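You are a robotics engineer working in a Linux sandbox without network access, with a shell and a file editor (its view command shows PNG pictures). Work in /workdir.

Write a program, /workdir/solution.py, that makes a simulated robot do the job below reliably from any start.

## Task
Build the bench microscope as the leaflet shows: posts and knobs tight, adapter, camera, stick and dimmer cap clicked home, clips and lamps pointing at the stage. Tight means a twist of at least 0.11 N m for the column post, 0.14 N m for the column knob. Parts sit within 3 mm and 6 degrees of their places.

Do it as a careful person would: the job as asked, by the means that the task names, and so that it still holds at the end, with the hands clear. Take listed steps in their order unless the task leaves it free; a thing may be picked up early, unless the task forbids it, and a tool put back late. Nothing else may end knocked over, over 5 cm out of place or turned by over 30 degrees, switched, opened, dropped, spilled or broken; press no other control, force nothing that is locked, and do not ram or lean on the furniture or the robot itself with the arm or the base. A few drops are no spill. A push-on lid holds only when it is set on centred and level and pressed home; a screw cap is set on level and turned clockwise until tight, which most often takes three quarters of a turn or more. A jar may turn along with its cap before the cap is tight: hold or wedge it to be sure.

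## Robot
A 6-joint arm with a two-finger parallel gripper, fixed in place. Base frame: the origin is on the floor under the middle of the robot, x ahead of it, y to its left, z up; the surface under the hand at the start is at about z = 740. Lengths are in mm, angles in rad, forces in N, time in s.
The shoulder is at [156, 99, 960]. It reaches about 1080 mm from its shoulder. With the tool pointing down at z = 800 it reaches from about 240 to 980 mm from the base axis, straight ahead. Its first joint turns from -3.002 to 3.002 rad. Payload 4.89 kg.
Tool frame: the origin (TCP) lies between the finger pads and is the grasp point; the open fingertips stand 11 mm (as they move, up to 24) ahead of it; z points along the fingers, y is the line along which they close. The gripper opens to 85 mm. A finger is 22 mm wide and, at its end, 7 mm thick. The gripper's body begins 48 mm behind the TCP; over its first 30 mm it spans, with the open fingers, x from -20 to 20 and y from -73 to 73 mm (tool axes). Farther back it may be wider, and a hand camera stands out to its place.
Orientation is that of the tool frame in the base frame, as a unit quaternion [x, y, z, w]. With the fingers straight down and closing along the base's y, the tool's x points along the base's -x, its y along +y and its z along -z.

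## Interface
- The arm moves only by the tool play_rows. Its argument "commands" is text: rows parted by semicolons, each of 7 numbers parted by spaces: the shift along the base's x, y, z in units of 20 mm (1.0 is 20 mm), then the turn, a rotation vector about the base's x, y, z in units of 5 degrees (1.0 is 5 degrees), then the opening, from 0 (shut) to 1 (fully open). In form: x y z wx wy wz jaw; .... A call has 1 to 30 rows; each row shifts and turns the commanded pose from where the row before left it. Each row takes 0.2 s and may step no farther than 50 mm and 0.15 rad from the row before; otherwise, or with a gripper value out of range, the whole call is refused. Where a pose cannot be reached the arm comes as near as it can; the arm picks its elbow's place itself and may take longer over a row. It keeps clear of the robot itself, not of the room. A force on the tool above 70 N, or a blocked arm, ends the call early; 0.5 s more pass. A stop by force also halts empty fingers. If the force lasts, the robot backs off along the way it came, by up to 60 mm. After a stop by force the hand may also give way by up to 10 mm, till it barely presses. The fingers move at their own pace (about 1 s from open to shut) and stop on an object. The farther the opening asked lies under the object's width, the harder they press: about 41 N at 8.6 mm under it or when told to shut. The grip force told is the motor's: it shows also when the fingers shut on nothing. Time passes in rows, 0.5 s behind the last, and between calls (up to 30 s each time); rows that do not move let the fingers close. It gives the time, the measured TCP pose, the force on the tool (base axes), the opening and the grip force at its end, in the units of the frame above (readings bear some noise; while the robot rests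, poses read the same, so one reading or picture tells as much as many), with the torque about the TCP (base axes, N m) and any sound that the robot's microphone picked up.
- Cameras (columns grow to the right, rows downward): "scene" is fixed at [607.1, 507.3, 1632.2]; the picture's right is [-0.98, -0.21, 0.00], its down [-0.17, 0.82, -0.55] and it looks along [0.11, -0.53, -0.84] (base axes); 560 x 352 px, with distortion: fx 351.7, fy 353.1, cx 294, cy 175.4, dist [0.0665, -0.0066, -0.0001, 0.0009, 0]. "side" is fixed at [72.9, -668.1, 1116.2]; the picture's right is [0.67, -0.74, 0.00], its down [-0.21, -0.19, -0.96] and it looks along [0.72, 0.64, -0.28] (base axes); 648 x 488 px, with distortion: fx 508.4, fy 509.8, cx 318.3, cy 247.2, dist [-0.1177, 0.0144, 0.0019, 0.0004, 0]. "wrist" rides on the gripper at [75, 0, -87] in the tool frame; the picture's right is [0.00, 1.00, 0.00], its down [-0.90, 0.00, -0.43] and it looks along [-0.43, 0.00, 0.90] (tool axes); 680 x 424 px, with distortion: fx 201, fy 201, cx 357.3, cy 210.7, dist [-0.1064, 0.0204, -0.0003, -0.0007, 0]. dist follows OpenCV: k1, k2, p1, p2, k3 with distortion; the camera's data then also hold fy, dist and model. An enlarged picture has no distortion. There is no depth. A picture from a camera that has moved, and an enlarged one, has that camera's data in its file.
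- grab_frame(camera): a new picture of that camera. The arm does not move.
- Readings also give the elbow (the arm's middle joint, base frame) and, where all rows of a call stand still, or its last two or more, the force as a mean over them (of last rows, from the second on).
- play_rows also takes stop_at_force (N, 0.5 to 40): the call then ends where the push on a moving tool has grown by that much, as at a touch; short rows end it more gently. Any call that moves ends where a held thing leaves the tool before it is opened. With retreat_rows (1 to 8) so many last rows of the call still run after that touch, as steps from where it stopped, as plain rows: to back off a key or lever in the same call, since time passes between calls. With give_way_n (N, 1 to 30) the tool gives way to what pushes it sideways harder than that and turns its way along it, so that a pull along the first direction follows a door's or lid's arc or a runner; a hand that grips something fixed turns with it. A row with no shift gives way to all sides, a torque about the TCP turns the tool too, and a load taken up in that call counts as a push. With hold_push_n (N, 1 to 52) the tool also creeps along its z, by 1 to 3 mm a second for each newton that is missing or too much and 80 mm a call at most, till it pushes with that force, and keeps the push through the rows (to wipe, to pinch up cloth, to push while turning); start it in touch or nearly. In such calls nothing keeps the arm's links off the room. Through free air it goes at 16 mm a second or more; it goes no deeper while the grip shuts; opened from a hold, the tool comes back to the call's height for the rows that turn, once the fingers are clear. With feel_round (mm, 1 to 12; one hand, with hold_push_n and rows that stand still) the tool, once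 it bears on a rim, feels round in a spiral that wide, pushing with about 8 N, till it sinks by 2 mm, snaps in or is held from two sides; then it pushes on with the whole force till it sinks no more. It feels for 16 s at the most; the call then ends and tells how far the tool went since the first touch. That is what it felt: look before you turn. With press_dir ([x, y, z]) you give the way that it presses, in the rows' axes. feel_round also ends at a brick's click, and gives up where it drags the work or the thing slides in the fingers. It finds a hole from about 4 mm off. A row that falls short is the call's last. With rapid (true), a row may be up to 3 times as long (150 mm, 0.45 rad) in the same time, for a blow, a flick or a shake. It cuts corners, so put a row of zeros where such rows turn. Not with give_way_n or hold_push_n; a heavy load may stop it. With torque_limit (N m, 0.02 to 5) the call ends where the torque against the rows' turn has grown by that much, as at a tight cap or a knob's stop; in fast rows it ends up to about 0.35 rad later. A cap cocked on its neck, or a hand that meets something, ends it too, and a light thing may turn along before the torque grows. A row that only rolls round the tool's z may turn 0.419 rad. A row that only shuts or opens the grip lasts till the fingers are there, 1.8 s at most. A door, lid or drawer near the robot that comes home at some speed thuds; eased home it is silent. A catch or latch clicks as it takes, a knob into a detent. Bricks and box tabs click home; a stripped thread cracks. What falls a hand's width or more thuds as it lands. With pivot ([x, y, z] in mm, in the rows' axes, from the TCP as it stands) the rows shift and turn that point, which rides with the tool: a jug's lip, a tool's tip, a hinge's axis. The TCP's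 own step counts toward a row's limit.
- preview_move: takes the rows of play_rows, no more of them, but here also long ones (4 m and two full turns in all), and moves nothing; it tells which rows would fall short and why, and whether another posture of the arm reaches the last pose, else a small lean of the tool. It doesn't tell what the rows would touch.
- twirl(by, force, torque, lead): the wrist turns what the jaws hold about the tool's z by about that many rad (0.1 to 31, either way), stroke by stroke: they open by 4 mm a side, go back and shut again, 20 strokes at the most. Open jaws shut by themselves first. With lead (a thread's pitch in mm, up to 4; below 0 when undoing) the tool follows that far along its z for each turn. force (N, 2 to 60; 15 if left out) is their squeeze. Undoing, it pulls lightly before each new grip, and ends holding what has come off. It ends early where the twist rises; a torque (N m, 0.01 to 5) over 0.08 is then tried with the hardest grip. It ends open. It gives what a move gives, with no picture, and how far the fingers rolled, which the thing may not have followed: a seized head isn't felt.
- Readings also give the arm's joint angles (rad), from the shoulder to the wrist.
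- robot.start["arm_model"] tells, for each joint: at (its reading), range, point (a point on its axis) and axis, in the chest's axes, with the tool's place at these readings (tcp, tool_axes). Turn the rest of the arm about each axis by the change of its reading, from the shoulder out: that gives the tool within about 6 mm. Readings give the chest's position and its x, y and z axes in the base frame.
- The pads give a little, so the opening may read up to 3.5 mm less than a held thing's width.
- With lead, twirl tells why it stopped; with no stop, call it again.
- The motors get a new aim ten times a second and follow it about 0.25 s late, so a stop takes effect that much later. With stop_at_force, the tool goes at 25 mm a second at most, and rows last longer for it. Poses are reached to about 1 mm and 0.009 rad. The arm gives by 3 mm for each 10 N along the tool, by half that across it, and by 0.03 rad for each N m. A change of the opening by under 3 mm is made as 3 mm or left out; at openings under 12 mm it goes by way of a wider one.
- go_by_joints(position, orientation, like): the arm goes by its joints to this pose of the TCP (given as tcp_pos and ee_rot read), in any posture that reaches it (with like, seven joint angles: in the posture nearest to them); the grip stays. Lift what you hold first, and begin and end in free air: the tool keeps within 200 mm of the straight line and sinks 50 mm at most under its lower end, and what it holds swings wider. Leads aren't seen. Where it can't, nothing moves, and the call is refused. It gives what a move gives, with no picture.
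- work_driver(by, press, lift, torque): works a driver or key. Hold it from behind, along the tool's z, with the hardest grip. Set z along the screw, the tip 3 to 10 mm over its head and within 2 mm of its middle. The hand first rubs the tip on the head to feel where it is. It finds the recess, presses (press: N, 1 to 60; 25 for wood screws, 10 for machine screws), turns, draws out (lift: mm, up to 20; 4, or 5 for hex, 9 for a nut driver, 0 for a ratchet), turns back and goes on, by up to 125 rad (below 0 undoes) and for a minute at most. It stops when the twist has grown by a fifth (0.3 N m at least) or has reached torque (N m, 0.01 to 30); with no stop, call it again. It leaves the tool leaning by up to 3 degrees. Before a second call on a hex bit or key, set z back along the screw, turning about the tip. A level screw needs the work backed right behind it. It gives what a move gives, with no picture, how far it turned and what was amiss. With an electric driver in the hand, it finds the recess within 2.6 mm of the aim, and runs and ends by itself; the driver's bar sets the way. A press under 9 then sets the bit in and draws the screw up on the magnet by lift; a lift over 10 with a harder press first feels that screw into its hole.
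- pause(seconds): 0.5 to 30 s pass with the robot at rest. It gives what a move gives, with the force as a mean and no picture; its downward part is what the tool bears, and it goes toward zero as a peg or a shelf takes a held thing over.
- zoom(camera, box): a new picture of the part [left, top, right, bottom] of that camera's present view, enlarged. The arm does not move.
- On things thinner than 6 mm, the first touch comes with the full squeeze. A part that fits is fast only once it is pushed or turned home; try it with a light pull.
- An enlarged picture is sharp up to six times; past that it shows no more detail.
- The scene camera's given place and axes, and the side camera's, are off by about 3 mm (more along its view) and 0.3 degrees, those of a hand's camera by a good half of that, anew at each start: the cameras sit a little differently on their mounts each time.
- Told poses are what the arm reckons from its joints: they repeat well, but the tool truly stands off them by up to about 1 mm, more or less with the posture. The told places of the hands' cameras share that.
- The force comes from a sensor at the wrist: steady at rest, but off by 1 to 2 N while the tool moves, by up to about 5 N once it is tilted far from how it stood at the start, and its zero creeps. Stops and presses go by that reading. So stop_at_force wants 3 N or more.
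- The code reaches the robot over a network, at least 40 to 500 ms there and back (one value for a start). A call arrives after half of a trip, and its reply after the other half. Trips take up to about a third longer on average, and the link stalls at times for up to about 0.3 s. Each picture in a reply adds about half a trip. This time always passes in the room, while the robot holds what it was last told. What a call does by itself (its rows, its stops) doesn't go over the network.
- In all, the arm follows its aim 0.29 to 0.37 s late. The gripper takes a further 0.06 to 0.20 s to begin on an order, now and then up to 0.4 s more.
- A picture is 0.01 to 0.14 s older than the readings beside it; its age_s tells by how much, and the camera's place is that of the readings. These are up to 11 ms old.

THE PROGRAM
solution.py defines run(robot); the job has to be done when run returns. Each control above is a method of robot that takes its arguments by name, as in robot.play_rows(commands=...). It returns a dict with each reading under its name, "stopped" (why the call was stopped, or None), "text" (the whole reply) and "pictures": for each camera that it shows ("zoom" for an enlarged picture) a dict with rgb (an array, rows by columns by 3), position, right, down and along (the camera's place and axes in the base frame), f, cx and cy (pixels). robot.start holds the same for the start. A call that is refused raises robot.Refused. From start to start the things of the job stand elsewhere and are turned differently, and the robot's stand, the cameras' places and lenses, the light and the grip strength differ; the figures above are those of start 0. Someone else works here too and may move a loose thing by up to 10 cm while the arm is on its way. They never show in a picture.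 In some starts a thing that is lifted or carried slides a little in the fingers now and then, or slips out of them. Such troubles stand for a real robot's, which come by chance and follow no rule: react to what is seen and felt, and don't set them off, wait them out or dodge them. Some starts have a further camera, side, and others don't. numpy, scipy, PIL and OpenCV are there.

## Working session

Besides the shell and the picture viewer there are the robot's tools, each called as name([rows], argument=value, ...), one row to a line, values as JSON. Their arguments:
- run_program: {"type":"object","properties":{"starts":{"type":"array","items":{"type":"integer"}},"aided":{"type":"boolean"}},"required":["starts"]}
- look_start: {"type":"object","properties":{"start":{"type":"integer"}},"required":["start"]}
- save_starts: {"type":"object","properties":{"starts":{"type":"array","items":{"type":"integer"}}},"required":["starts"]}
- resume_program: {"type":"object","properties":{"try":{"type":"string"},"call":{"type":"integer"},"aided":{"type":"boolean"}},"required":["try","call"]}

Start 0 reads:
t: 0.0
tcp_pos: [533.9, -274.9, 1051.0]
ee_rot: [0.001, 1.0, -0.001, 0.0]
ft_force: [0.0, 0.0, 0.0]
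wrist_torque: [0.0, 0.0, 0.0]
gripper_width: 85.2
gripper_force: 0.1
joint angles: [-0.773, 0.117, 0.0, 1.684, 1.801, 1.571, -0.77]
elbow: [100.0, -29.0, 1381.9]
chest position: [0.1, -0.1, 959.9]
chest axes: [[1.0, 0.0, 0.0], [0.0, 1.0, 0.0], [0.0, 0.0, 1.0]]
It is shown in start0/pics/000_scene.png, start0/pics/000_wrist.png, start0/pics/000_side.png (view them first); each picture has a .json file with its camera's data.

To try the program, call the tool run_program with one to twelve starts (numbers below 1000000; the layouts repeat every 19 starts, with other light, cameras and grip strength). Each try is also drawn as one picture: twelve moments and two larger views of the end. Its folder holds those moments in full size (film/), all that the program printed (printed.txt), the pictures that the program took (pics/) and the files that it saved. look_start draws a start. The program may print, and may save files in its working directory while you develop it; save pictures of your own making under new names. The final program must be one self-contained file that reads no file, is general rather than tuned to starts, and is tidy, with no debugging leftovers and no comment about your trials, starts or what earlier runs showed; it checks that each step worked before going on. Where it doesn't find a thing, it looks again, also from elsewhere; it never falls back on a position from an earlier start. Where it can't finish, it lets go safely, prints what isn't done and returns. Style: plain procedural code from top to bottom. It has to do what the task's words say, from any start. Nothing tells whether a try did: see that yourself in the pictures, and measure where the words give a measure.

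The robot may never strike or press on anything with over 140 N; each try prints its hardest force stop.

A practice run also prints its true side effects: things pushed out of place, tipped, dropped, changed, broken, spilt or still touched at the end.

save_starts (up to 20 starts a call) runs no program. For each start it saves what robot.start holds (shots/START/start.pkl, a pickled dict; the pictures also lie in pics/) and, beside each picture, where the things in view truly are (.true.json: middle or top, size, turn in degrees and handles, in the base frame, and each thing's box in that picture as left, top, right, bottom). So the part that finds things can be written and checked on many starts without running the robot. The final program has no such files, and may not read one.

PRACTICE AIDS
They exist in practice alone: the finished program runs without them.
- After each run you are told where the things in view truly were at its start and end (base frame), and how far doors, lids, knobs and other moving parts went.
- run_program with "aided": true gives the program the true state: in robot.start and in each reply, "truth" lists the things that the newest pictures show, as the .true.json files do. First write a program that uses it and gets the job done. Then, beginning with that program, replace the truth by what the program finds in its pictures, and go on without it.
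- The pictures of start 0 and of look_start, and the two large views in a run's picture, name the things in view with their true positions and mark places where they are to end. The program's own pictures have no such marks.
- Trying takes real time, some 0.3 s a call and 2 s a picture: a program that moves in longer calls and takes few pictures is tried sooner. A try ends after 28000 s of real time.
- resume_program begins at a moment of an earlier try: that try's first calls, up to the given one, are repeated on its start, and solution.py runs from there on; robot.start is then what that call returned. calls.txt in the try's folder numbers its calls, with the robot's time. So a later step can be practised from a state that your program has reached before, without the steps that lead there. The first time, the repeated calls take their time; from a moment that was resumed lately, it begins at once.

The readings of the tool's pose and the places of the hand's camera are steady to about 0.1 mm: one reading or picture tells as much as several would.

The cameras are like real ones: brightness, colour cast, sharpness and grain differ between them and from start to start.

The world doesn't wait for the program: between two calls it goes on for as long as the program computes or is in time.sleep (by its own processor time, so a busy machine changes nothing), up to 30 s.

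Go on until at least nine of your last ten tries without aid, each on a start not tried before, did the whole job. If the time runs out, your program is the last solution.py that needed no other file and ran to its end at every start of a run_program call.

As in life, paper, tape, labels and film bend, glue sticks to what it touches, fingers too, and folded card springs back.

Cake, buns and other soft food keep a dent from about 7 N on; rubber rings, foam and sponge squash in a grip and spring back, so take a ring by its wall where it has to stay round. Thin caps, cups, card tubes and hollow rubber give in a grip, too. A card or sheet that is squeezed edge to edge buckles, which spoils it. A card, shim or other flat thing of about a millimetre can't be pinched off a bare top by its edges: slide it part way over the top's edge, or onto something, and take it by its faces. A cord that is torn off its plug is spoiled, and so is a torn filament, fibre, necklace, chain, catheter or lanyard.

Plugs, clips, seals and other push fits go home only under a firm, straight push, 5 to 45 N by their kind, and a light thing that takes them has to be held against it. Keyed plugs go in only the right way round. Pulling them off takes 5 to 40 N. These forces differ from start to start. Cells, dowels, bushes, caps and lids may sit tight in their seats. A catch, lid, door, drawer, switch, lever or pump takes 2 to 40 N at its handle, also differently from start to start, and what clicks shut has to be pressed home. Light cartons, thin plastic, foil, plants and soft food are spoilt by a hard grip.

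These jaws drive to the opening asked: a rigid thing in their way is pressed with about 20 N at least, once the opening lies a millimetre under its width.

```bash
cd /workdir; ls -laR . | head -50; cat start0/pics/*.json; nproc; free -g; python3 -c "import cv2, scipy, numpy; print(cv2.__version__, scipy.__version__, numpy.__version__)"; python3 --version
```

```text
.:
total 16
drwxr-xr-x  4 agent agent 4096 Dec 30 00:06 .
drwxr-xr-x 22 root  root  4096 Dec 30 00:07 ..
drwxr-xr-x  2 agent agent 4096 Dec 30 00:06 pics
drwxr-xr-x  3 agent agent 4096 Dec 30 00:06 start0

./pics:
total 8
drwxr-xr-x 2 agent agent 4096 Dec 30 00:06 .
drwxr-xr-x 4 agent agent 4096 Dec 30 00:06 ..

./start0:
total 12
drwxr-xr-x 3 agent agent 4096 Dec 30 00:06 .
drwxr-xr-x 4 agent agent 4096 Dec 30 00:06 ..
drwxr-xr-x 2 agent agent 4096 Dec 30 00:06 pics

./start0/pics:
total 1112
drwxr-xr-x 2 agent agent   4096 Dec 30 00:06 .
drwxr-xr-x 3 agent agent   4096 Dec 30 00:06 ..
-rw-r--r-- 1 agent agent    276 Jan  1  1970 000_scene.json
-rw-r--r-- 1 agent agent 319468 Jan  1  1970 000_scene.png
-rw-r--r-- 1 agent agent    273 Jan  1  1970 000_side.json
-rw-r--r-- 1 agent agent 415125 Jan  1  1970 000_side.png
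-rw-r--r-- 1 agent agent    275 Jan  1  1970 000_wrist.json
-rw-r--r-- 1 agent agent 380564 Jan  1  1970 000_wrist.png
{"position": [607.1, 507.3, 1632.2], "right": [-0.9781, -0.2079, 0.0], "down": [-0.1742, 0.8194, -0.5461], "along": [0.1135, -0.5342, -0.8377], "f": 351.7, "cx": 294.0, "cy": 175.4, "fy": 353.1, "dist": [0.0665, -0.0066, -0.0001, 0.0009, 0], "model": "radial", "age_s": 0.105}{"position": [72.9, -668.1, 1116.2], "right": [0.6678, -0.7443, 0.0], "down": [-0.2067, -0.1854, -0.9607], "along": [0.7151, 0.6415, -0.2777], "f": 508.4, "cx": 318.3, "cy": 247.2, "fy": 509.8, "dist": [-0.1177, 0.0144, 0.0019, 0.0004, 0], "model": "radial", "age_s": 0.09}{"position": [458.7, -274.1, 1139.0], "right": [0.0032, 1.0, -0.0004], "down": [0.903, -0.0027, 0.4296], "along": [0.4296, -0.0018, -0.9031], "f": 201.0, "cx": 357.3, "cy": 210.7, "fy": 201.0, "dist": [-0.1064, 0.0204, -0.0003, -0.0007, 0], "model": "radial", "age_s": 0.111}2
               total        used        free      shared  buff/cache   available
Mem:               3           0           3           0           0           3
Swap:              0           0           0
4.12.0 1.16.1 2.3.5
Python 3.13.15
```

View /workdir/start0/pics/000_scene.png

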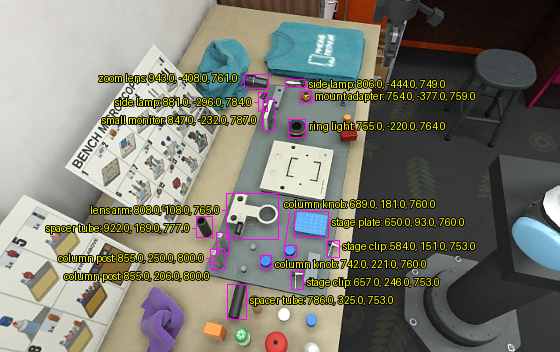

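View /workdir/start0/pics/000_wrist.png

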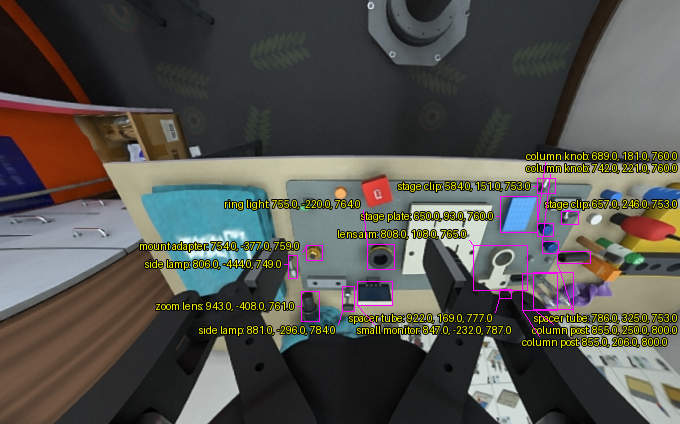

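View /workdir/start0/pics/000_side.png

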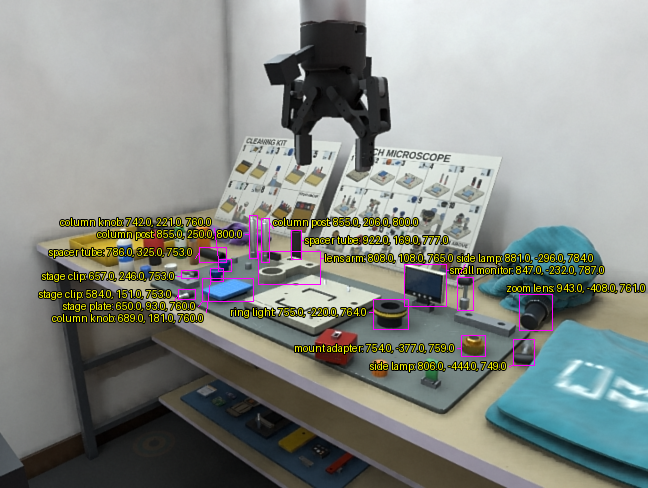

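save_starts(starts=[0,1,2,3,4,5,6,7,8,9,10,11,12,13,14,15,16,17,18])

```text
shots/0: start.pkl, pics/000_scene.true.json, pics/000_wrist.true.json, pics/000_side.true.json
shots/1: start.pkl, pics/000_scene.true.json, pics/000_wrist.true.json, pics/000_side.true.json
shots/2: start.pkl, pics/000_scene.true.json, pics/000_wrist.true.json, pics/000_side.true.json
shots/3: start.pkl, pics/000_scene.true.json, pics/000_wrist.true.json, pics/000_side.true.json
shots/4: start.pkl, pics/000_scene.true.json, pics/000_wrist.true.json, pics/000_side.true.json
shots/5: start.pkl, pics/000_scene.true.json, pics/000_wrist.true.json, pics/000_side.true.json
shots/6: start.pkl, pics/000_scene.true.json, pics/000_wrist.true.json, pics/000_side.true.json
shots/7: start.pkl, pics/000_scene.true.json, pics/000_wrist.true.json, pics/000_side.true.json
shots/8: start.pkl, pics/000_scene.true.json, pics/000_wrist.true.json, pics/000_side.true.json
shots/9: start.pkl, pics/000_scene.true.json, pics/000_wrist.true.json, pics/000_side.true.json
shots/10: start.pkl, pics/000_scene.true.json, pics/000_wrist.true.json, pics/000_side.true.json
shots/11: start.pkl, pics/000_scene.true.json, pics/000_wrist.true.json, pics/000_side.true.json
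shots/12: start.pkl, pics/000_scene.true.json, pics/000_wrist.true.json, pics/000_side.true.json
shots/13: start.pkl, pics/000_scene.true.json, pics/000_wrist.true.json, pics/000_side.true.json
shots/14: start.pkl, pics/000_scene.true.json, pics/000_wrist.true.json, pics/000_side.true.json
shots/15: start.pkl, pics/000_scene.true.json, pics/000_wrist.true.json, pics/000_side.true.json
shots/16: start.pkl, pics/000_scene.true.json, pics/000_wrist.true.json, pics/000_side.true.json
shots/17: start.pkl, pics/000_scene.true.json, pics/000_wrist.true.json, pics/000_side.true.json
shots/18: start.pkl, pics/000_scene.true.json, pics/000_wrist.true.json, pics/000_side.true.json
```

```bash
cd /workdir; ls shots shots/0 shots/0/pics; cat shots/0/pics/*scene*.true.json
```

```text
shots:
0
1
10
11
12
13
14
15
16
17
18
2
3
4
5
6
7
8
9

shots/0:
pics
start.pkl

shots/0/pics:
000_scene.json
000_scene.png
000_scene.true.json
000_side.json
000_side.png
000_side.true.json
000_wrist.json
000_wrist.png
000_wrist.true.json
{"time_s": 0.0, "things": [{"name": "stage plate", "centre": [650.0, 93.0, 760.0], "size": [60.0, 84.0, 8.0], "yaw": -88.0, "tilt": 0, "foot_top_z": [756.0, 764.0], "box": [294, 211, 328, 237]}, {"name": "stage clip", "centre": [657.0, 246.0, 753.0], "size": [42.0, 13.0, 31.0], "yaw": 101.0, "tilt": 90, "foot_top_z": [745.0, 761.0], "box": [291, 271, 303, 289]}, {"name": "spacer tube", "centre": [786.0, 325.0, 753.0], "size": [26.0, 26.0, 74.0], "yaw": 3.0, "tilt": 90, "foot_top_z": [735.0, 771.0], "box": [227, 284, 246, 319]}, {"name": "stage clip", "centre": [584.0, 151.0, 753.0], "size": [42.0, 13.0, 31.0], "yaw": 80.0, "tilt": 90, "foot_top_z": [745.0, 761.0], "box": [327, 240, 339, 257]}, {"name": "spacer tube", "centre": [922.0, 169.0, 777.0], "size": [26.0, 26.0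, 74.0], "yaw": 171.0, "tilt": 0, "foot_top_z": [740.0, 814.0], "box": [196, 216, 212, 237]}, {"name": "lens arm", "centre": [808.0, 108.0, 765.0], "size": [122.0, 132.0, 34.0], "yaw": -90.0, "tilt": 0, "foot_top_z": [748.0, 782.0], "box": [226, 193, 278, 239]}, {"name": "ring light", "centre": [755.0, -220.0, 764.0], "size": [58.0, 58.0, 32.0], "yaw": -90.0, "tilt": 0, "foot_top_z": [748.0, 780.0], "box": [288, 119, 305, 137]}, {"name": "zoom lens", "centre": [943.0, -408.0, 761.0], "size": [42.0, 42.0, 84.0], "yaw": -96.0, "tilt": 83, "foot_top_z": [727.0, 795.0], "box": [244, 74, 268, 88]}, {"name": "small monitor", "centre": [847.0, -232.0, 787.0], "size": [80.0, 12.0, 78.0], "yaw": -90.0, "tilt": 0, "foot_top_z": [748.0, 826.0], "box": [263, 99, 274, 130]}, {"name": "side lamp", "centre": [881.0, -296.0, 784.0], "size": [31.0, 18.0, 72.0], "yaw": 65.0, "tilt": 0, "foot_top_z": [748.0, 820.0], "box": [258, 92, 267, 111]}, {"name": "side lamp", "centre": [806.0, -444.0, 749.0], "size": [31.0, 18.0, 72.0], "yaw": -81.0, "tilt": 92, "foot_top_z": [739.0, 759.0], "box": [285, 79, 305, 87]}, {"name": "column post", "centre": [855.0, 250.0, 800.0], "size": [16.0, 16.0, 105.0], "yaw": 180.0, "tilt": 0, "foot_top_z": [748.0, 853.0], "box": [210, 249, 224, 269]}, {"name": "column post", "centre": [855.0, 206.0, 800.0], "size": [16.0, 16.0, 105.0], "yaw": 180.0, "tilt": 0, "foot_top_z": [748.0, 853.0], "box": [216, 232, 229, 253]}, {"name": "column knob", "centre": [742.0, 221.0, 760.0], "size": [28.0, 28.0, 24.0], "yaw": -92.0, "tilt": 0, "foot_top_z": [748.0, 771.0], "box": [260, 255, 271, 268]}, {"name": "column knob", "centre": [689.0, 181.0, 760.0], "size": [28.0, 28.0, 24.0], "yaw": 120.0, "tilt": 0, "foot_top_z": [748.0, 771.0], "box": [284, 245, 296, 256]}, {"name": "mount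 adapter", "centre": [754.0, -377.0, 759.0], "size": [34.0, 34.0, 22.0], "yaw": 180.0, "tilt": 0, "foot_top_z": [748.0, 770.0], "box": [300, 91, 311, 102]}]}
```

```bash
cd /workdir; python3 -c "
import pickle, json
s=pickle.load(open('shots/0/start.pkl','rb'))
for k,v in s.items():
    if k!='pictures': print(k, v)
print({k:(list(v.keys())) for k,v in s['pictures'].items()})
for i in range(19):
    s=pickle.load(open(f'shots/{i}/start.pkl','rb'))
    print(i, s['tcp_pos'], s['ee_rot'], s['chest_position'] if 'chest_position' in s else '', {k:(v['rgb'].shape, [round(x) for x in v['position']], v['f']) for k,v in s['pictures'].items()})
"
python3 -c "
import cv2, numpy as np
ims=[cv2.imread(f'/workdir/shots/{i}/pics/000_scene.png') for i in range(19)]
print([i.shape for i in ims])
ims=[cv2.resize(i,(560,352)) for i in ims]+[np.zeros((352,560,3),np.uint8)]*5
for k in range(2):
    cv2.imwrite(f'/tmp/m{k}.png',np.vstack([np.hstack(ims[k*12+r*3:k*12+r*3+3]) for r in range(4)]))
"
```

```text
stopped None
text t: 0.0
tcp_pos: [533.9, -274.9, 1051.0]
ee_rot: [0.001, 1.0, -0.001, 0.0]
ft_force: [0.0, 0.0, 0.0]
wrist_torque: [0.0, 0.0, 0.0]
gripper_width: 85.2
gripper_force: 0.1
joint angles: [-0.773, 0.117, 0.0, 1.684, 1.801, 1.571, -0.77]
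elbow: [100.0, -29.0, 1381.9]
chest position: [0.1, -0.1, 959.9]
chest axes: [[1.0, 0.0, 0.0], [0.0, 1.0, 0.0], [0.0, 0.0, 1.0]]
t 0.0
tcp_pos [533.9, -274.9, 1051.0]
ee_rot [0.001, 1.0, -0.001, 0.0]
ft_force [0.0, 0.0, 0.0]
wrist_torque [0.0, 0.0, 0.0]
gripper_width 85.2
gripper_force 0.1
joint angles [-0.773, 0.117, 0.0, 1.684, 1.801, 1.571, -0.77]
elbow [100.0, -29.0, 1381.9]
chest position [0.1, -0.1, 959.9]
chest axes [[1.0, 0.0, 0.0], [0.0, 1.0, 0.0], [0.0, 0.0, 1.0]]
arm_model {'at': [-0.77266, 0.11606, 0.0, 1.68442, 1.80135, 1.57149, -0.77021], 'range': [[-2.96706, 2.96706], [-1.65806, 1.95477], [0.0, 0.0], [0.03491, 2.86234], [-1.15192, 4.76475], [-2.96706, 2.96706], [-3.05433, 3.05433]], 'point': [[60.0, 0.0, 0.0], [156.3, 98.8, 0.0], [156.3, 98.8, 0.0], [100.2, -29.4, 422.1], [373.5, -295.8, 332.8], [462.1, -204.8, 332.8], [533.8, -274.7, 232.9]], 'axis': [[0.0, 0.0, 1.0], [0.698, 0.7161, 0.0], [0.0, 0.0, 0.0], [0.698, 0.7161, 0.0], [-0.698, -0.7161, 0.0], [-0.7161, 0.698, -0.0007], [0.0001, -0.0009, -1.0]], 'slides': [False, False, False, False, False, False, False], 'tcp': [533.8, -274.9, 90.9], 'tool_axes': [[-1.0, 0.0024, -0.0001], [0.0024, 1.0, -0.0009], [0.0001, -0.0009, -1.0]]}
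{'scene': ['position', 'right', 'down', 'along', 'f', 'cx', 'cy', 'fy', 'dist', 'model', 'age_s', 'rgb'], 'wrist': ['position', 'right', 'down', 'along', 'f', 'cx', 'cy', 'fy', 'dist', 'model', 'age_s', 'rgb'], 'side': ['position', 'right', 'down', 'along', 'f', 'cx', 'cy', 'fy', 'dist', 'model', 'age_s', 'rgb']}
0 [533.9, -274.9, 1051.0] [0.001, 1.0, -0.001, 0.0]  {'scene': ((352, 560, 3), [607, 507, 1632], 351.7), 'wrist': ((424, 680, 3), [459, -274, 1139], 201.0), 'side': ((488, 648, 3), [73, -668, 1116], 508.4)}
1 [472.3, -134.6, 1030.9] [0.0, 1.0, 0.0, 0.0]  {'scene': ((352, 560, 3), [346, 494, 1536], 364.8), 'wrist': ((424, 680, 3), [397, -135, 1119], 201.0), 'side': ((488, 648, 3), [197, -1164, 1172], 596.6)}
2 [444.4, -148.4, 1024.6] [0.0, 1.0, 0.0, 0.0]  {'scene': ((352, 560, 3), [551, -406, 1624], 324.1), 'wrist': ((424, 680, 3), [369, -149, 1113], 201.0), 'side': ((488, 648, 3), [202, -943, 1346], 596.6)}
3 [547.3, 122.2, 1059.4] [0.0, 1.0, 0.0, 0.0]  {'scene': ((352, 560, 3), [528, -478, 1591], 335.2), 'wrist': ((424, 680, 3), [472, 122, 1147], 201.0), 'side': ((488, 648, 3), [112, 703, 1216], 527.2)}
4 [462.4, -450.0, 1036.1] [0.0, 1.0, 0.0, 0.0]  {'scene': ((352, 560, 3), [223, 450, 1564], 379.1), 'wrist': ((424, 680, 3), [388, -450, 1124], 201.0), 'side': ((488, 648, 3), [-54, -1024, 1328], 596.6)}
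5 [454.6, -128.9, 1050.2] [0.0, 1.0, 0.0, 0.0]  {'scene': ((352, 560, 3), [504, -479, 1630], 344.4), 'wrist': ((424, 680, 3), [380, -129, 1138], 201.0), 'side': ((488, 648, 3), [375, -1095, 1315], 596.6)}
6 [624.9, -38.4, 1085.5] [0.0, 1.0, 0.0, 0.001]  {'scene': ((352, 560, 3), [662, 612, 1544], 384.2), 'wrist': ((424, 680, 3), [549, -38, 1173], 201.0), 'side': ((488, 648, 3), [276, -796, 1141], 508.2)}
7 [367.3, -267.2, 1074.2] [0.001, 1.0, 0.0, 0.0]  {'scene': ((352, 560, 3), [500, 810, 1436], 382.0), 'wrist': ((424, 680, 3), [292, -267, 1162], 201.0), 'side': ((488, 648, 3), [40, -989, 1249], 596.6)}
8 [523.5, -44.6, 1031.2] [0.0, 1.0, -0.001, -0.001]  {'scene': ((352, 560, 3), [591, 499, 1636], 344.1), 'wrist': ((424, 680, 3), [448, -44, 1120], 201.0), 'side': ((488, 648, 3), [249, -749, 1217], 526.6)}
9 [473.6, -421.3, 1094.7] [0.0, 1.0, 0.0, 0.0]  {'scene': ((352, 560, 3), [366, 598, 1528], 365.0), 'wrist': ((424, 680, 3), [399, -422, 1183], 201.0), 'side': ((488, 648, 3), [88, -715, 1169], 568.4)}
10 [431.6, -93.5, 1075.6] [0.001, 1.0, 0.0, 0.0]  {'scene': ((352, 560, 3), [303, 355, 1587], 392.0), 'wrist': ((424, 680, 3), [357, -94, 1163], 201.0), 'side': ((488, 648, 3), [387, -846, 1279], 556.4)}
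11 [499.4, -388.5, 990.6] [0.0, 1.0, 0.0, 0.0]  {'scene': ((352, 560, 3), [338, 463, 1604], 348.3), 'wrist': ((424, 680, 3), [425, -388, 1079], 201.0), 'side': ((488, 648, 3), [790, 772, 1244], 518.1)}
12 [389.8, 249.1, 1092.7] [0.0, 1.0, 0.0, 0.001]  {'scene': ((352, 560, 3), [485, -762, 1536], 371.6), 'wrist': ((424, 680, 3), [315, 249, 1180], 201.0), 'side': ((488, 648, 3), [34, -1159, 1217], 596.6)}
13 [570.3, 111.6, 1015.3] [0.0, 1.0, 0.0, 0.0]  {'scene': ((352, 560, 3), [-87, -868, 1513], 477.1), 'wrist': ((424, 680, 3), [495, 112, 1103], 201.0), 'side': ((488, 648, 3), [462, -820, 1254], 494.8)}
14 [380.4, -355.7, 1055.7] [0.0, 1.0, 0.0, 0.0]  {'scene': ((352, 560, 3), [543, -674, 1572], 349.4), 'wrist': ((424, 680, 3), [305, -356, 1144], 201.0), 'side': ((488, 648, 3), [328, -1205, 1292], 596.6)}
15 [457.9, 236.3, 1044.7] [0.0, 1.0, 0.0, 0.0]  {'scene': ((352, 560, 3), [202, -494, 1354], 394.5), 'wrist': ((424, 680, 3), [383, 236, 1133], 201.0), 'side': ((488, 648, 3), [186, 757, 1174], 577.5)}
16 [434.6, -144.3, 1078.1] [0.0, 1.0, -0.001, 0.0]  {'scene': ((352, 560, 3), [591, 508, 1589], 369.3), 'wrist': ((424, 680, 3), [359, -144, 1166], 201.0), 'side': ((488, 648, 3), [112, -673, 1266], 525.8)}
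17 [512.4, 278.7, 1018.4] [-0.002, 1.0, 0.0, -0.001]  {'scene': ((352, 560, 3), [30, -722, 1884], 477.1), 'wrist': ((424, 680, 3), [437, 279, 1106], 201.0), 'side': ((488, 648, 3), [201, -878, 1194], 548.1)}
18 [542.2, -273.3, 1001.5] [0.0, 1.0, 0.0, 0.0]  {'scene': ((352, 560, 3), [391, 536, 1425], 353.6), 'wrist': ((424, 680, 3), [467, -274, 1090], 201.0), 'side': ((488, 648, 3), [567, -919, 1145], 539.7)}
[(352, 560, 3), (352, 560, 3), (352, 560, 3), (352, 560, 3), (352, 560, 3), (352, 560, 3), (352, 560, 3), (352, 560, 3), (352, 560, 3), (352, 560, 3), (352, 560, 3), (352, 560, 3), (352, 560, 3), (352, 560, 3), (352, 560, 3), (352, 560, 3), (352, 560, 3), (352, 560, 3), (352, 560, 3)]
```

View /tmp/m0.png

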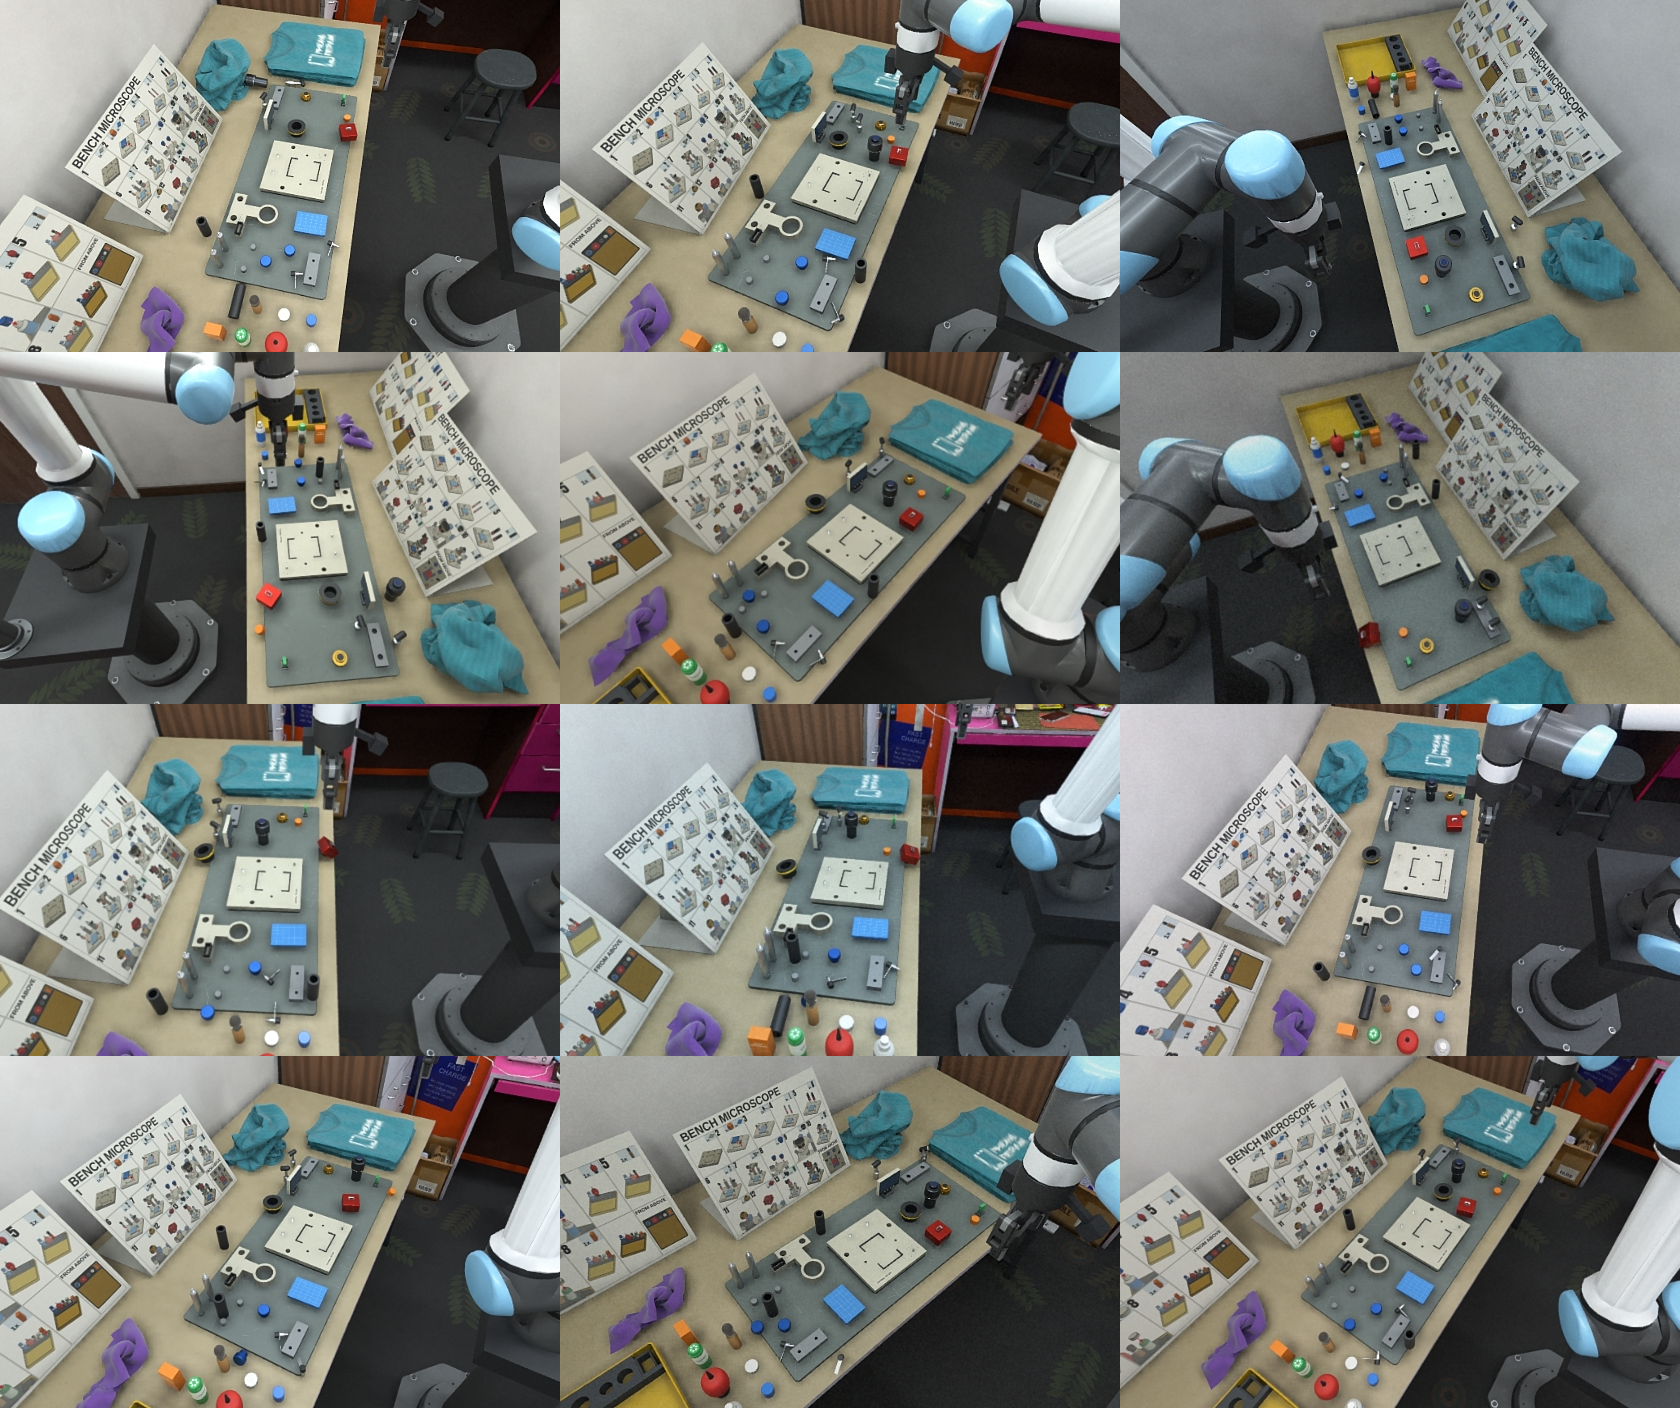

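```bash
cd /workdir; cat > solution.py <<'EOF'
import numpy as np
from PIL import Image
def run(robot):
    print([m for m in dir(robot) if not m.startswith('_')])
    for i,(cam,box) in enumerate([('side',[330,140,510,290]),('side',[340,150,430,220]),('side',[410,155,500,225]),('side',[335,205,425,275]),('side',[405,215,495,285]),('side',[150,200,350,330]),('side',[300,250,560,400])]):
        r=robot.zoom(camera=cam,box=box)
        print(r['text'], {k:v for k,v in r['pictures']['zoom'].items() if k!='rgb'}, r['pictures']['zoom']['rgb'].shape)
    print(robot.start.get('truth'))
EOF
```

```text
(no output)
```

run_program(starts=[0], aided=true)

```text
start 0: the program ran to its end; ended at 3 s after 7 calls; force stops 0; side effects: none; picture: runs/002_start0/film.png
truly, at the start (base frame, mm): stage plate middle [650.0, 93.0, 760.0], turned -88.0 degrees; stage clip middle [657.0, 246.0, 753.0], turned 101.0 degrees; spacer tube middle [786.0, 325.0, 753.0], turned 3.0 degrees; stage clip middle [584.0, 151.0, 753.0], turned 80.0 degrees; spacer tube middle [922.0, 169.0, 777.0], turned 171.0 degrees; lens arm middle [808.0, 108.0, 765.0], turned -90.0 degrees; ring light middle [755.0, -220.0, 764.0], turned -90.0 degrees; zoom lens middle [943.0, -408.0, 761.0], turned -96.0 degrees; small monitor middle [847.0, -232.0, 787.0], turned -90.0 degrees; side lamp middle [881.0, -296.0, 784.0], turned 65.0 degrees; side lamp middle [806.0, -444.0, 749.0], turned -81.0 degrees; column post middle [855.0, 250.0, 800.0], turned 180.0 degrees; column post middle [855.0, 206.0, 800.0], turned 180.0 degrees; column knob middle [742.0, 221.0, 760.0], turned -92.0 degrees; column knob middle [689.0, 181.0, 760.0], turned 120.0 degrees; mount adapter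 middle [754.0, -377.0, 759.0], turned 180.0 degrees
truly, at the end (base frame, mm): stage plate middle [650.0, 93.0, 760.0], turned -88.0 degrees; stage clip middle [657.0, 246.0, 753.0], turned 101.0 degrees; spacer tube middle [786.0, 325.0, 753.0], turned 3.0 degrees; stage clip middle [584.0, 151.0, 753.0], turned 80.0 degrees; spacer tube middle [922.0, 169.0, 777.0], turned 171.0 degrees; lens arm middle [808.0, 108.0, 765.0], turned -90.0 degrees; ring light middle [755.0, -220.0, 764.0], turned -90.0 degrees; zoom lens middle [943.0, -408.0, 761.0], turned -96.0 degrees; small monitor middle [847.0, -232.0, 787.0], turned -90.0 degrees; side lamp middle [881.0, -296.0, 784.0], turned 65.0 degrees; side lamp middle [806.0, -444.0, 749.0], turned -81.0 degrees; column post middle [855.0, 250.0, 800.0], turned 180.0 degrees; column post middle [855.0, 206.0, 800.0], turned 180.0 degrees; column knob middle [742.0, 221.0, 760.0], turned -92.0 degrees; column knob middle [689.0, 181.0, 760.0], turned 120.0 degrees; mount adapter middle [754.0, -377.0, 759.0], turned 180.0 degrees
ition': array([  72.9, -668.1, 1116.2]), 'right': array([ 0.6678, -0.7443,  0.    ]), 'down': array([-0.2067, -0.1854, -0.9607]), 'along': array([ 0.7151,  0.6415, -0.2777]), 'f': 1223.4, 'cx': 44.3, 'cy': 50.7, 'age_s': 0.086} (488, 648, 3)
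[{'name': 'stage plate', 'centre': [650.0, 93.0, 760.0], 'size': [60.0, 84.0, 8.0], 'yaw': -88.0, 'tilt': 0, 'foot_top_z': [756.0, 764.0]}, {'name': 'stage clip', 'centre': [657.0, 246.0, 753.0], 'size': [42.0, 13.0, 31.0], 'yaw': 101.0, 'tilt': 90, 'foot_top_z': [745.0, 761.0]}, {'name': 'spacer tube', 'centre': [786.0, 325.0, 753.0], 'size': [26.0, 26.0, 74.0], 'yaw': 3.0, 'tilt': 90, 'foot_top_z': [735.0, 771.0]}, {'name': 'stage clip', 'centre': [584.0, 151.0, 753.0], 'size': [42.0, 13.0, 31.0], 'yaw': 80.0, 'tilt': 90, 'foot_top_z': [745.0, 761.0]}, {'name': 'spacer tube', 'centre': [922.0, 169.0, 777.0], 'size': [26.0, 26.0, 74.0], 'yaw': 171.0, 'tilt': 0, 'foot_top_z': [740.0, 814.0]}, {'name': 'lens arm', 'centre': [808.0, 108.0, 765.0], 'size': [122.0, 132.0, 34.0], 'yaw': -90.0, 'tilt': 0, 'foot_top_z': [748.0, 782.0]}, {'name': 'ring light', 'centre': [755.0, -220.0, 764.0], 'size': [58.0, 58.0, 32.0], 'yaw': -90.0, 'tilt': 0, 'foot_top_z': [748.0, 780.0]}, {'name': 'zoom lens', 'centre': [943.0, -408.0, 761.0], 'size': [42.0, 42.0, 84.0], 'yaw': -96.0, 'tilt': 83, 'foot_top_z': [727.0, 795.0]}, {'name': 'small monitor', 'centre': [847.0, -232.0, 787.0], 'size': [80.0, 12.0, 78.0], 'yaw': -90.0, 'tilt': 0, 'foot_top_z': [748.0, 826.0]}, {'name': 'side lamp', 'centre': [881.0, -296.0, 784.0], 'size': [31.0, 18.0, 72.0], 'yaw': 65.0, 'tilt': 0, 'foot_top_z': [748.0, 820.0]}, {'name': 'side lamp', 'centre': [806.0, -444.0, 749.0], 'size': [31.0, 18.0, 72.0], 'yaw': -81.0, 'tilt': 92, 'foot_top_z': [739.0, 759.0]}, {'name': 'column post', 'centre': [855.0, 250.0, 800.0], 'size': [16.0, 16.0, 105.0], 'yaw': 180.0, 'tilt': 0, 'foot_top_z': [748.0, 853.0]}, {'name': 'column post', 'centre': [855.0, 206.0, 800.0], 'size': [16.0, 16.0, 105.0], 'yaw': 180.0, 'tilt': 0,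 'foot_top_z': [748.0, 853.0]}, {'name': 'column knob', 'centre': [742.0, 221.0, 760.0], 'size': [28.0, 28.0, 24.0], 'yaw': -92.0, 'tilt': 0, 'foot_top_z': [748.0, 771.0]}, {'name': 'column knob', 'centre': [689.0, 181.0, 760.0], 'size': [28.0, 28.0, 24.0], 'yaw': 120.0, 'tilt': 0, 'foot_top_z': [748.0, 771.0]}, {'name': 'mount adapter', 'centre': [754.0, -377.0, 759.0], 'size': [34.0, 34.0, 22.0], 'yaw': 180.0, 'tilt': 0, 'foot_top_z': [748.0, 770.0]}]
```

```bash
cd /workdir; ls -R runs | head -50; head -c 3000 runs/002_start0/printed.txt; cat runs/002_start0/calls.txt
```

```text
runs:
002_start0

runs/002_start0:
calls.txt
film
film.png
pics
printed.txt
solution.py

runs/002_start0/film:
00_0s.png
01_0s.png
02_0s.png
03_0s.png
04_0s.png
05_0s.png
06_3s.png
07_3s.png
08_3s.png
09_3s.png
10_3s.png
11_3s.png

runs/002_start0/pics:
000_scene.json
000_scene.png
000_side.json
000_side.png
000_wrist.json
000_wrist.png
001_zoom.json
001_zoom.png
002_zoom.json
002_zoom.png
003_zoom.json
003_zoom.png
004_zoom.json
004_zoom.png
005_zoom.json
005_zoom.png
006_zoom.json
006_zoom.png
007_zoom.json
007_zoom.png
['Refused', 'start']
3.19 times; it has an f, cx and cy of its own {'position': array([  72.9, -668.1, 1116.2]), 'right': array([ 0.6678, -0.7443,  0.    ]), 'down': array([-0.2067, -0.1854, -0.9607]), 'along': array([ 0.7151,  0.6415, -0.2777]), 'f': 1621.5, 'cx': -7.6, 'cy': 349.5, 'age_s': 0.117} (488, 648, 3)
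6.88 times; it has an f, cx and cy of its own {'position': array([  72.9, -668.1, 1116.2]), 'right': array([ 0.6678, -0.7443,  0.    ]), 'down': array([-0.2067, -0.1854, -0.9607]), 'along': array([ 0.7151,  0.6415, -0.2777]), 'f': 3497.3, 'cx': -139.1, 'cy': 674.3, 'age_s': 0.102} (488, 648, 3)
6.80 times; it has an f, cx and cy of its own {'position': array([  72.9, -668.1, 1116.2]), 'right': array([ 0.6678, -0.7443,  0.    ]), 'down': array([-0.2067, -0.1854, -0.9607]), 'along': array([ 0.7151,  0.6415, -0.2777]), 'f': 3458.0, 'cx': -619.3, 'cy': 638.7, 'age_s': 0.087} (488, 648, 3)
6.95 times; it has an f, cx and cy of its own {'position': array([  72.9, -668.1, 1116.2]), 'right': array([ 0.6678, -0.7443,  0.    ]), 'down': array([-0.2067, -0.1854, -0.9607]), 'along': array([ 0.7151,  0.6415, -0.2777]), 'f': 3533.0, 'cx': -107.0, 'cy': 294.5, 'age_s': 0.116} (488, 648, 3)
6.89 times; it has an f, cx and cy of its own {'position': array([  72.9, -668.1, 1116.2]), 'right': array([ 0.6678, -0.7443,  0.    ]), 'down': array([-0.2067, -0.1854, -0.9607]), 'along': array([ 0.7151,  0.6415, -0.2777]), 'f': 3501.8, 'cx': -593.3, 'cy': 225.2, 'age_s': 0.102} (488, 648, 3)
3.19 times; it has an f, cx and cy of its own {'position': array([  72.9, -668.1, 1116.2]), 'right': array([ 0.6678, -0.7443,  0.    ]), 'down': array([-0.2067, -0.1854, -0.9607]), 'along': array([ 0.7151,  0.6415, -0.2777]), 'f': 1623.8, 'cx': 546.3, 'cy': 186.3, 'age_s': 0.111} (488, 648, 3)
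2.41 times; it has an f, cx and cy of its own {'position': array([  72.9, -668.1, 1116.2]), 'right': array([ 0.6678, -0.7443,  0.    ]), 'down': array([-0.2067, -0.1854, -0.9607]), 'along': array([ 0.7151,  0.6415, -0.2777]), 'f': 1223.4, 'cx': 44.3, 'cy': 50.7, 'age_s': 0.086} (488, 648, 3)
[{'name': 'stage plate', 'centre': [650.0, 93.0, 760.0], 'size': [60.0, 84.0, 8.0], 'yaw': -88.0, 'tilt': 0, 'foot_top_z': [756.0, 764.0]}, {'name': 'stage clip', 'centre': [657.0, 246.0, 753.0], 'size': [42.0, 13.0, 31.0], 'yaw': 101.0, 'tilt': 90, 'foot_top_z': [745.0, 761.0]}, {'name': 'spacer tube', 'centre': [786.0, 325.0, 753.0], 'size': [26.0, 26.0, 74.0], 'yaw': 3.0, 'tilt': 90, 'foot_top_z': [735.0, 771.0]}, {'name': 'stage clip', 'centre': [584.0, 151.0, 753.0], 'size': [42.0, 13.0, 31.0], 'yaw': 80.0, 'tilt': 90, 'foot_top_z': [745.0, 761.0]}, {'name': 'spacer tube', 'centre': [922.0, 169.0, 777.0], 'size': [26.0, 26.0, 74.0], 'yaw': 171.0, 'tilt': 0, 'foot_top_z': [740.0, 814.0]}, {'name': 'lens arm', 'centre': [808.0, 108.0, 765.0], 'size': [122.0, 132.0, 34.0], 'yaw': -90.0, 'tilt': 0, 'foot_top_z': [748.0, 782.0]}, {'name': 'ring light', 'centre': [755.0, -220.0, 764.0], 'size': [58.0,1 0.2 s zoom
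2 0.6 s zoom
3 1.0 s zoom
4 1.4 s zoom
5 1.9 s zoom
6 2.3 s zoom
7 2.7 s zoom
```

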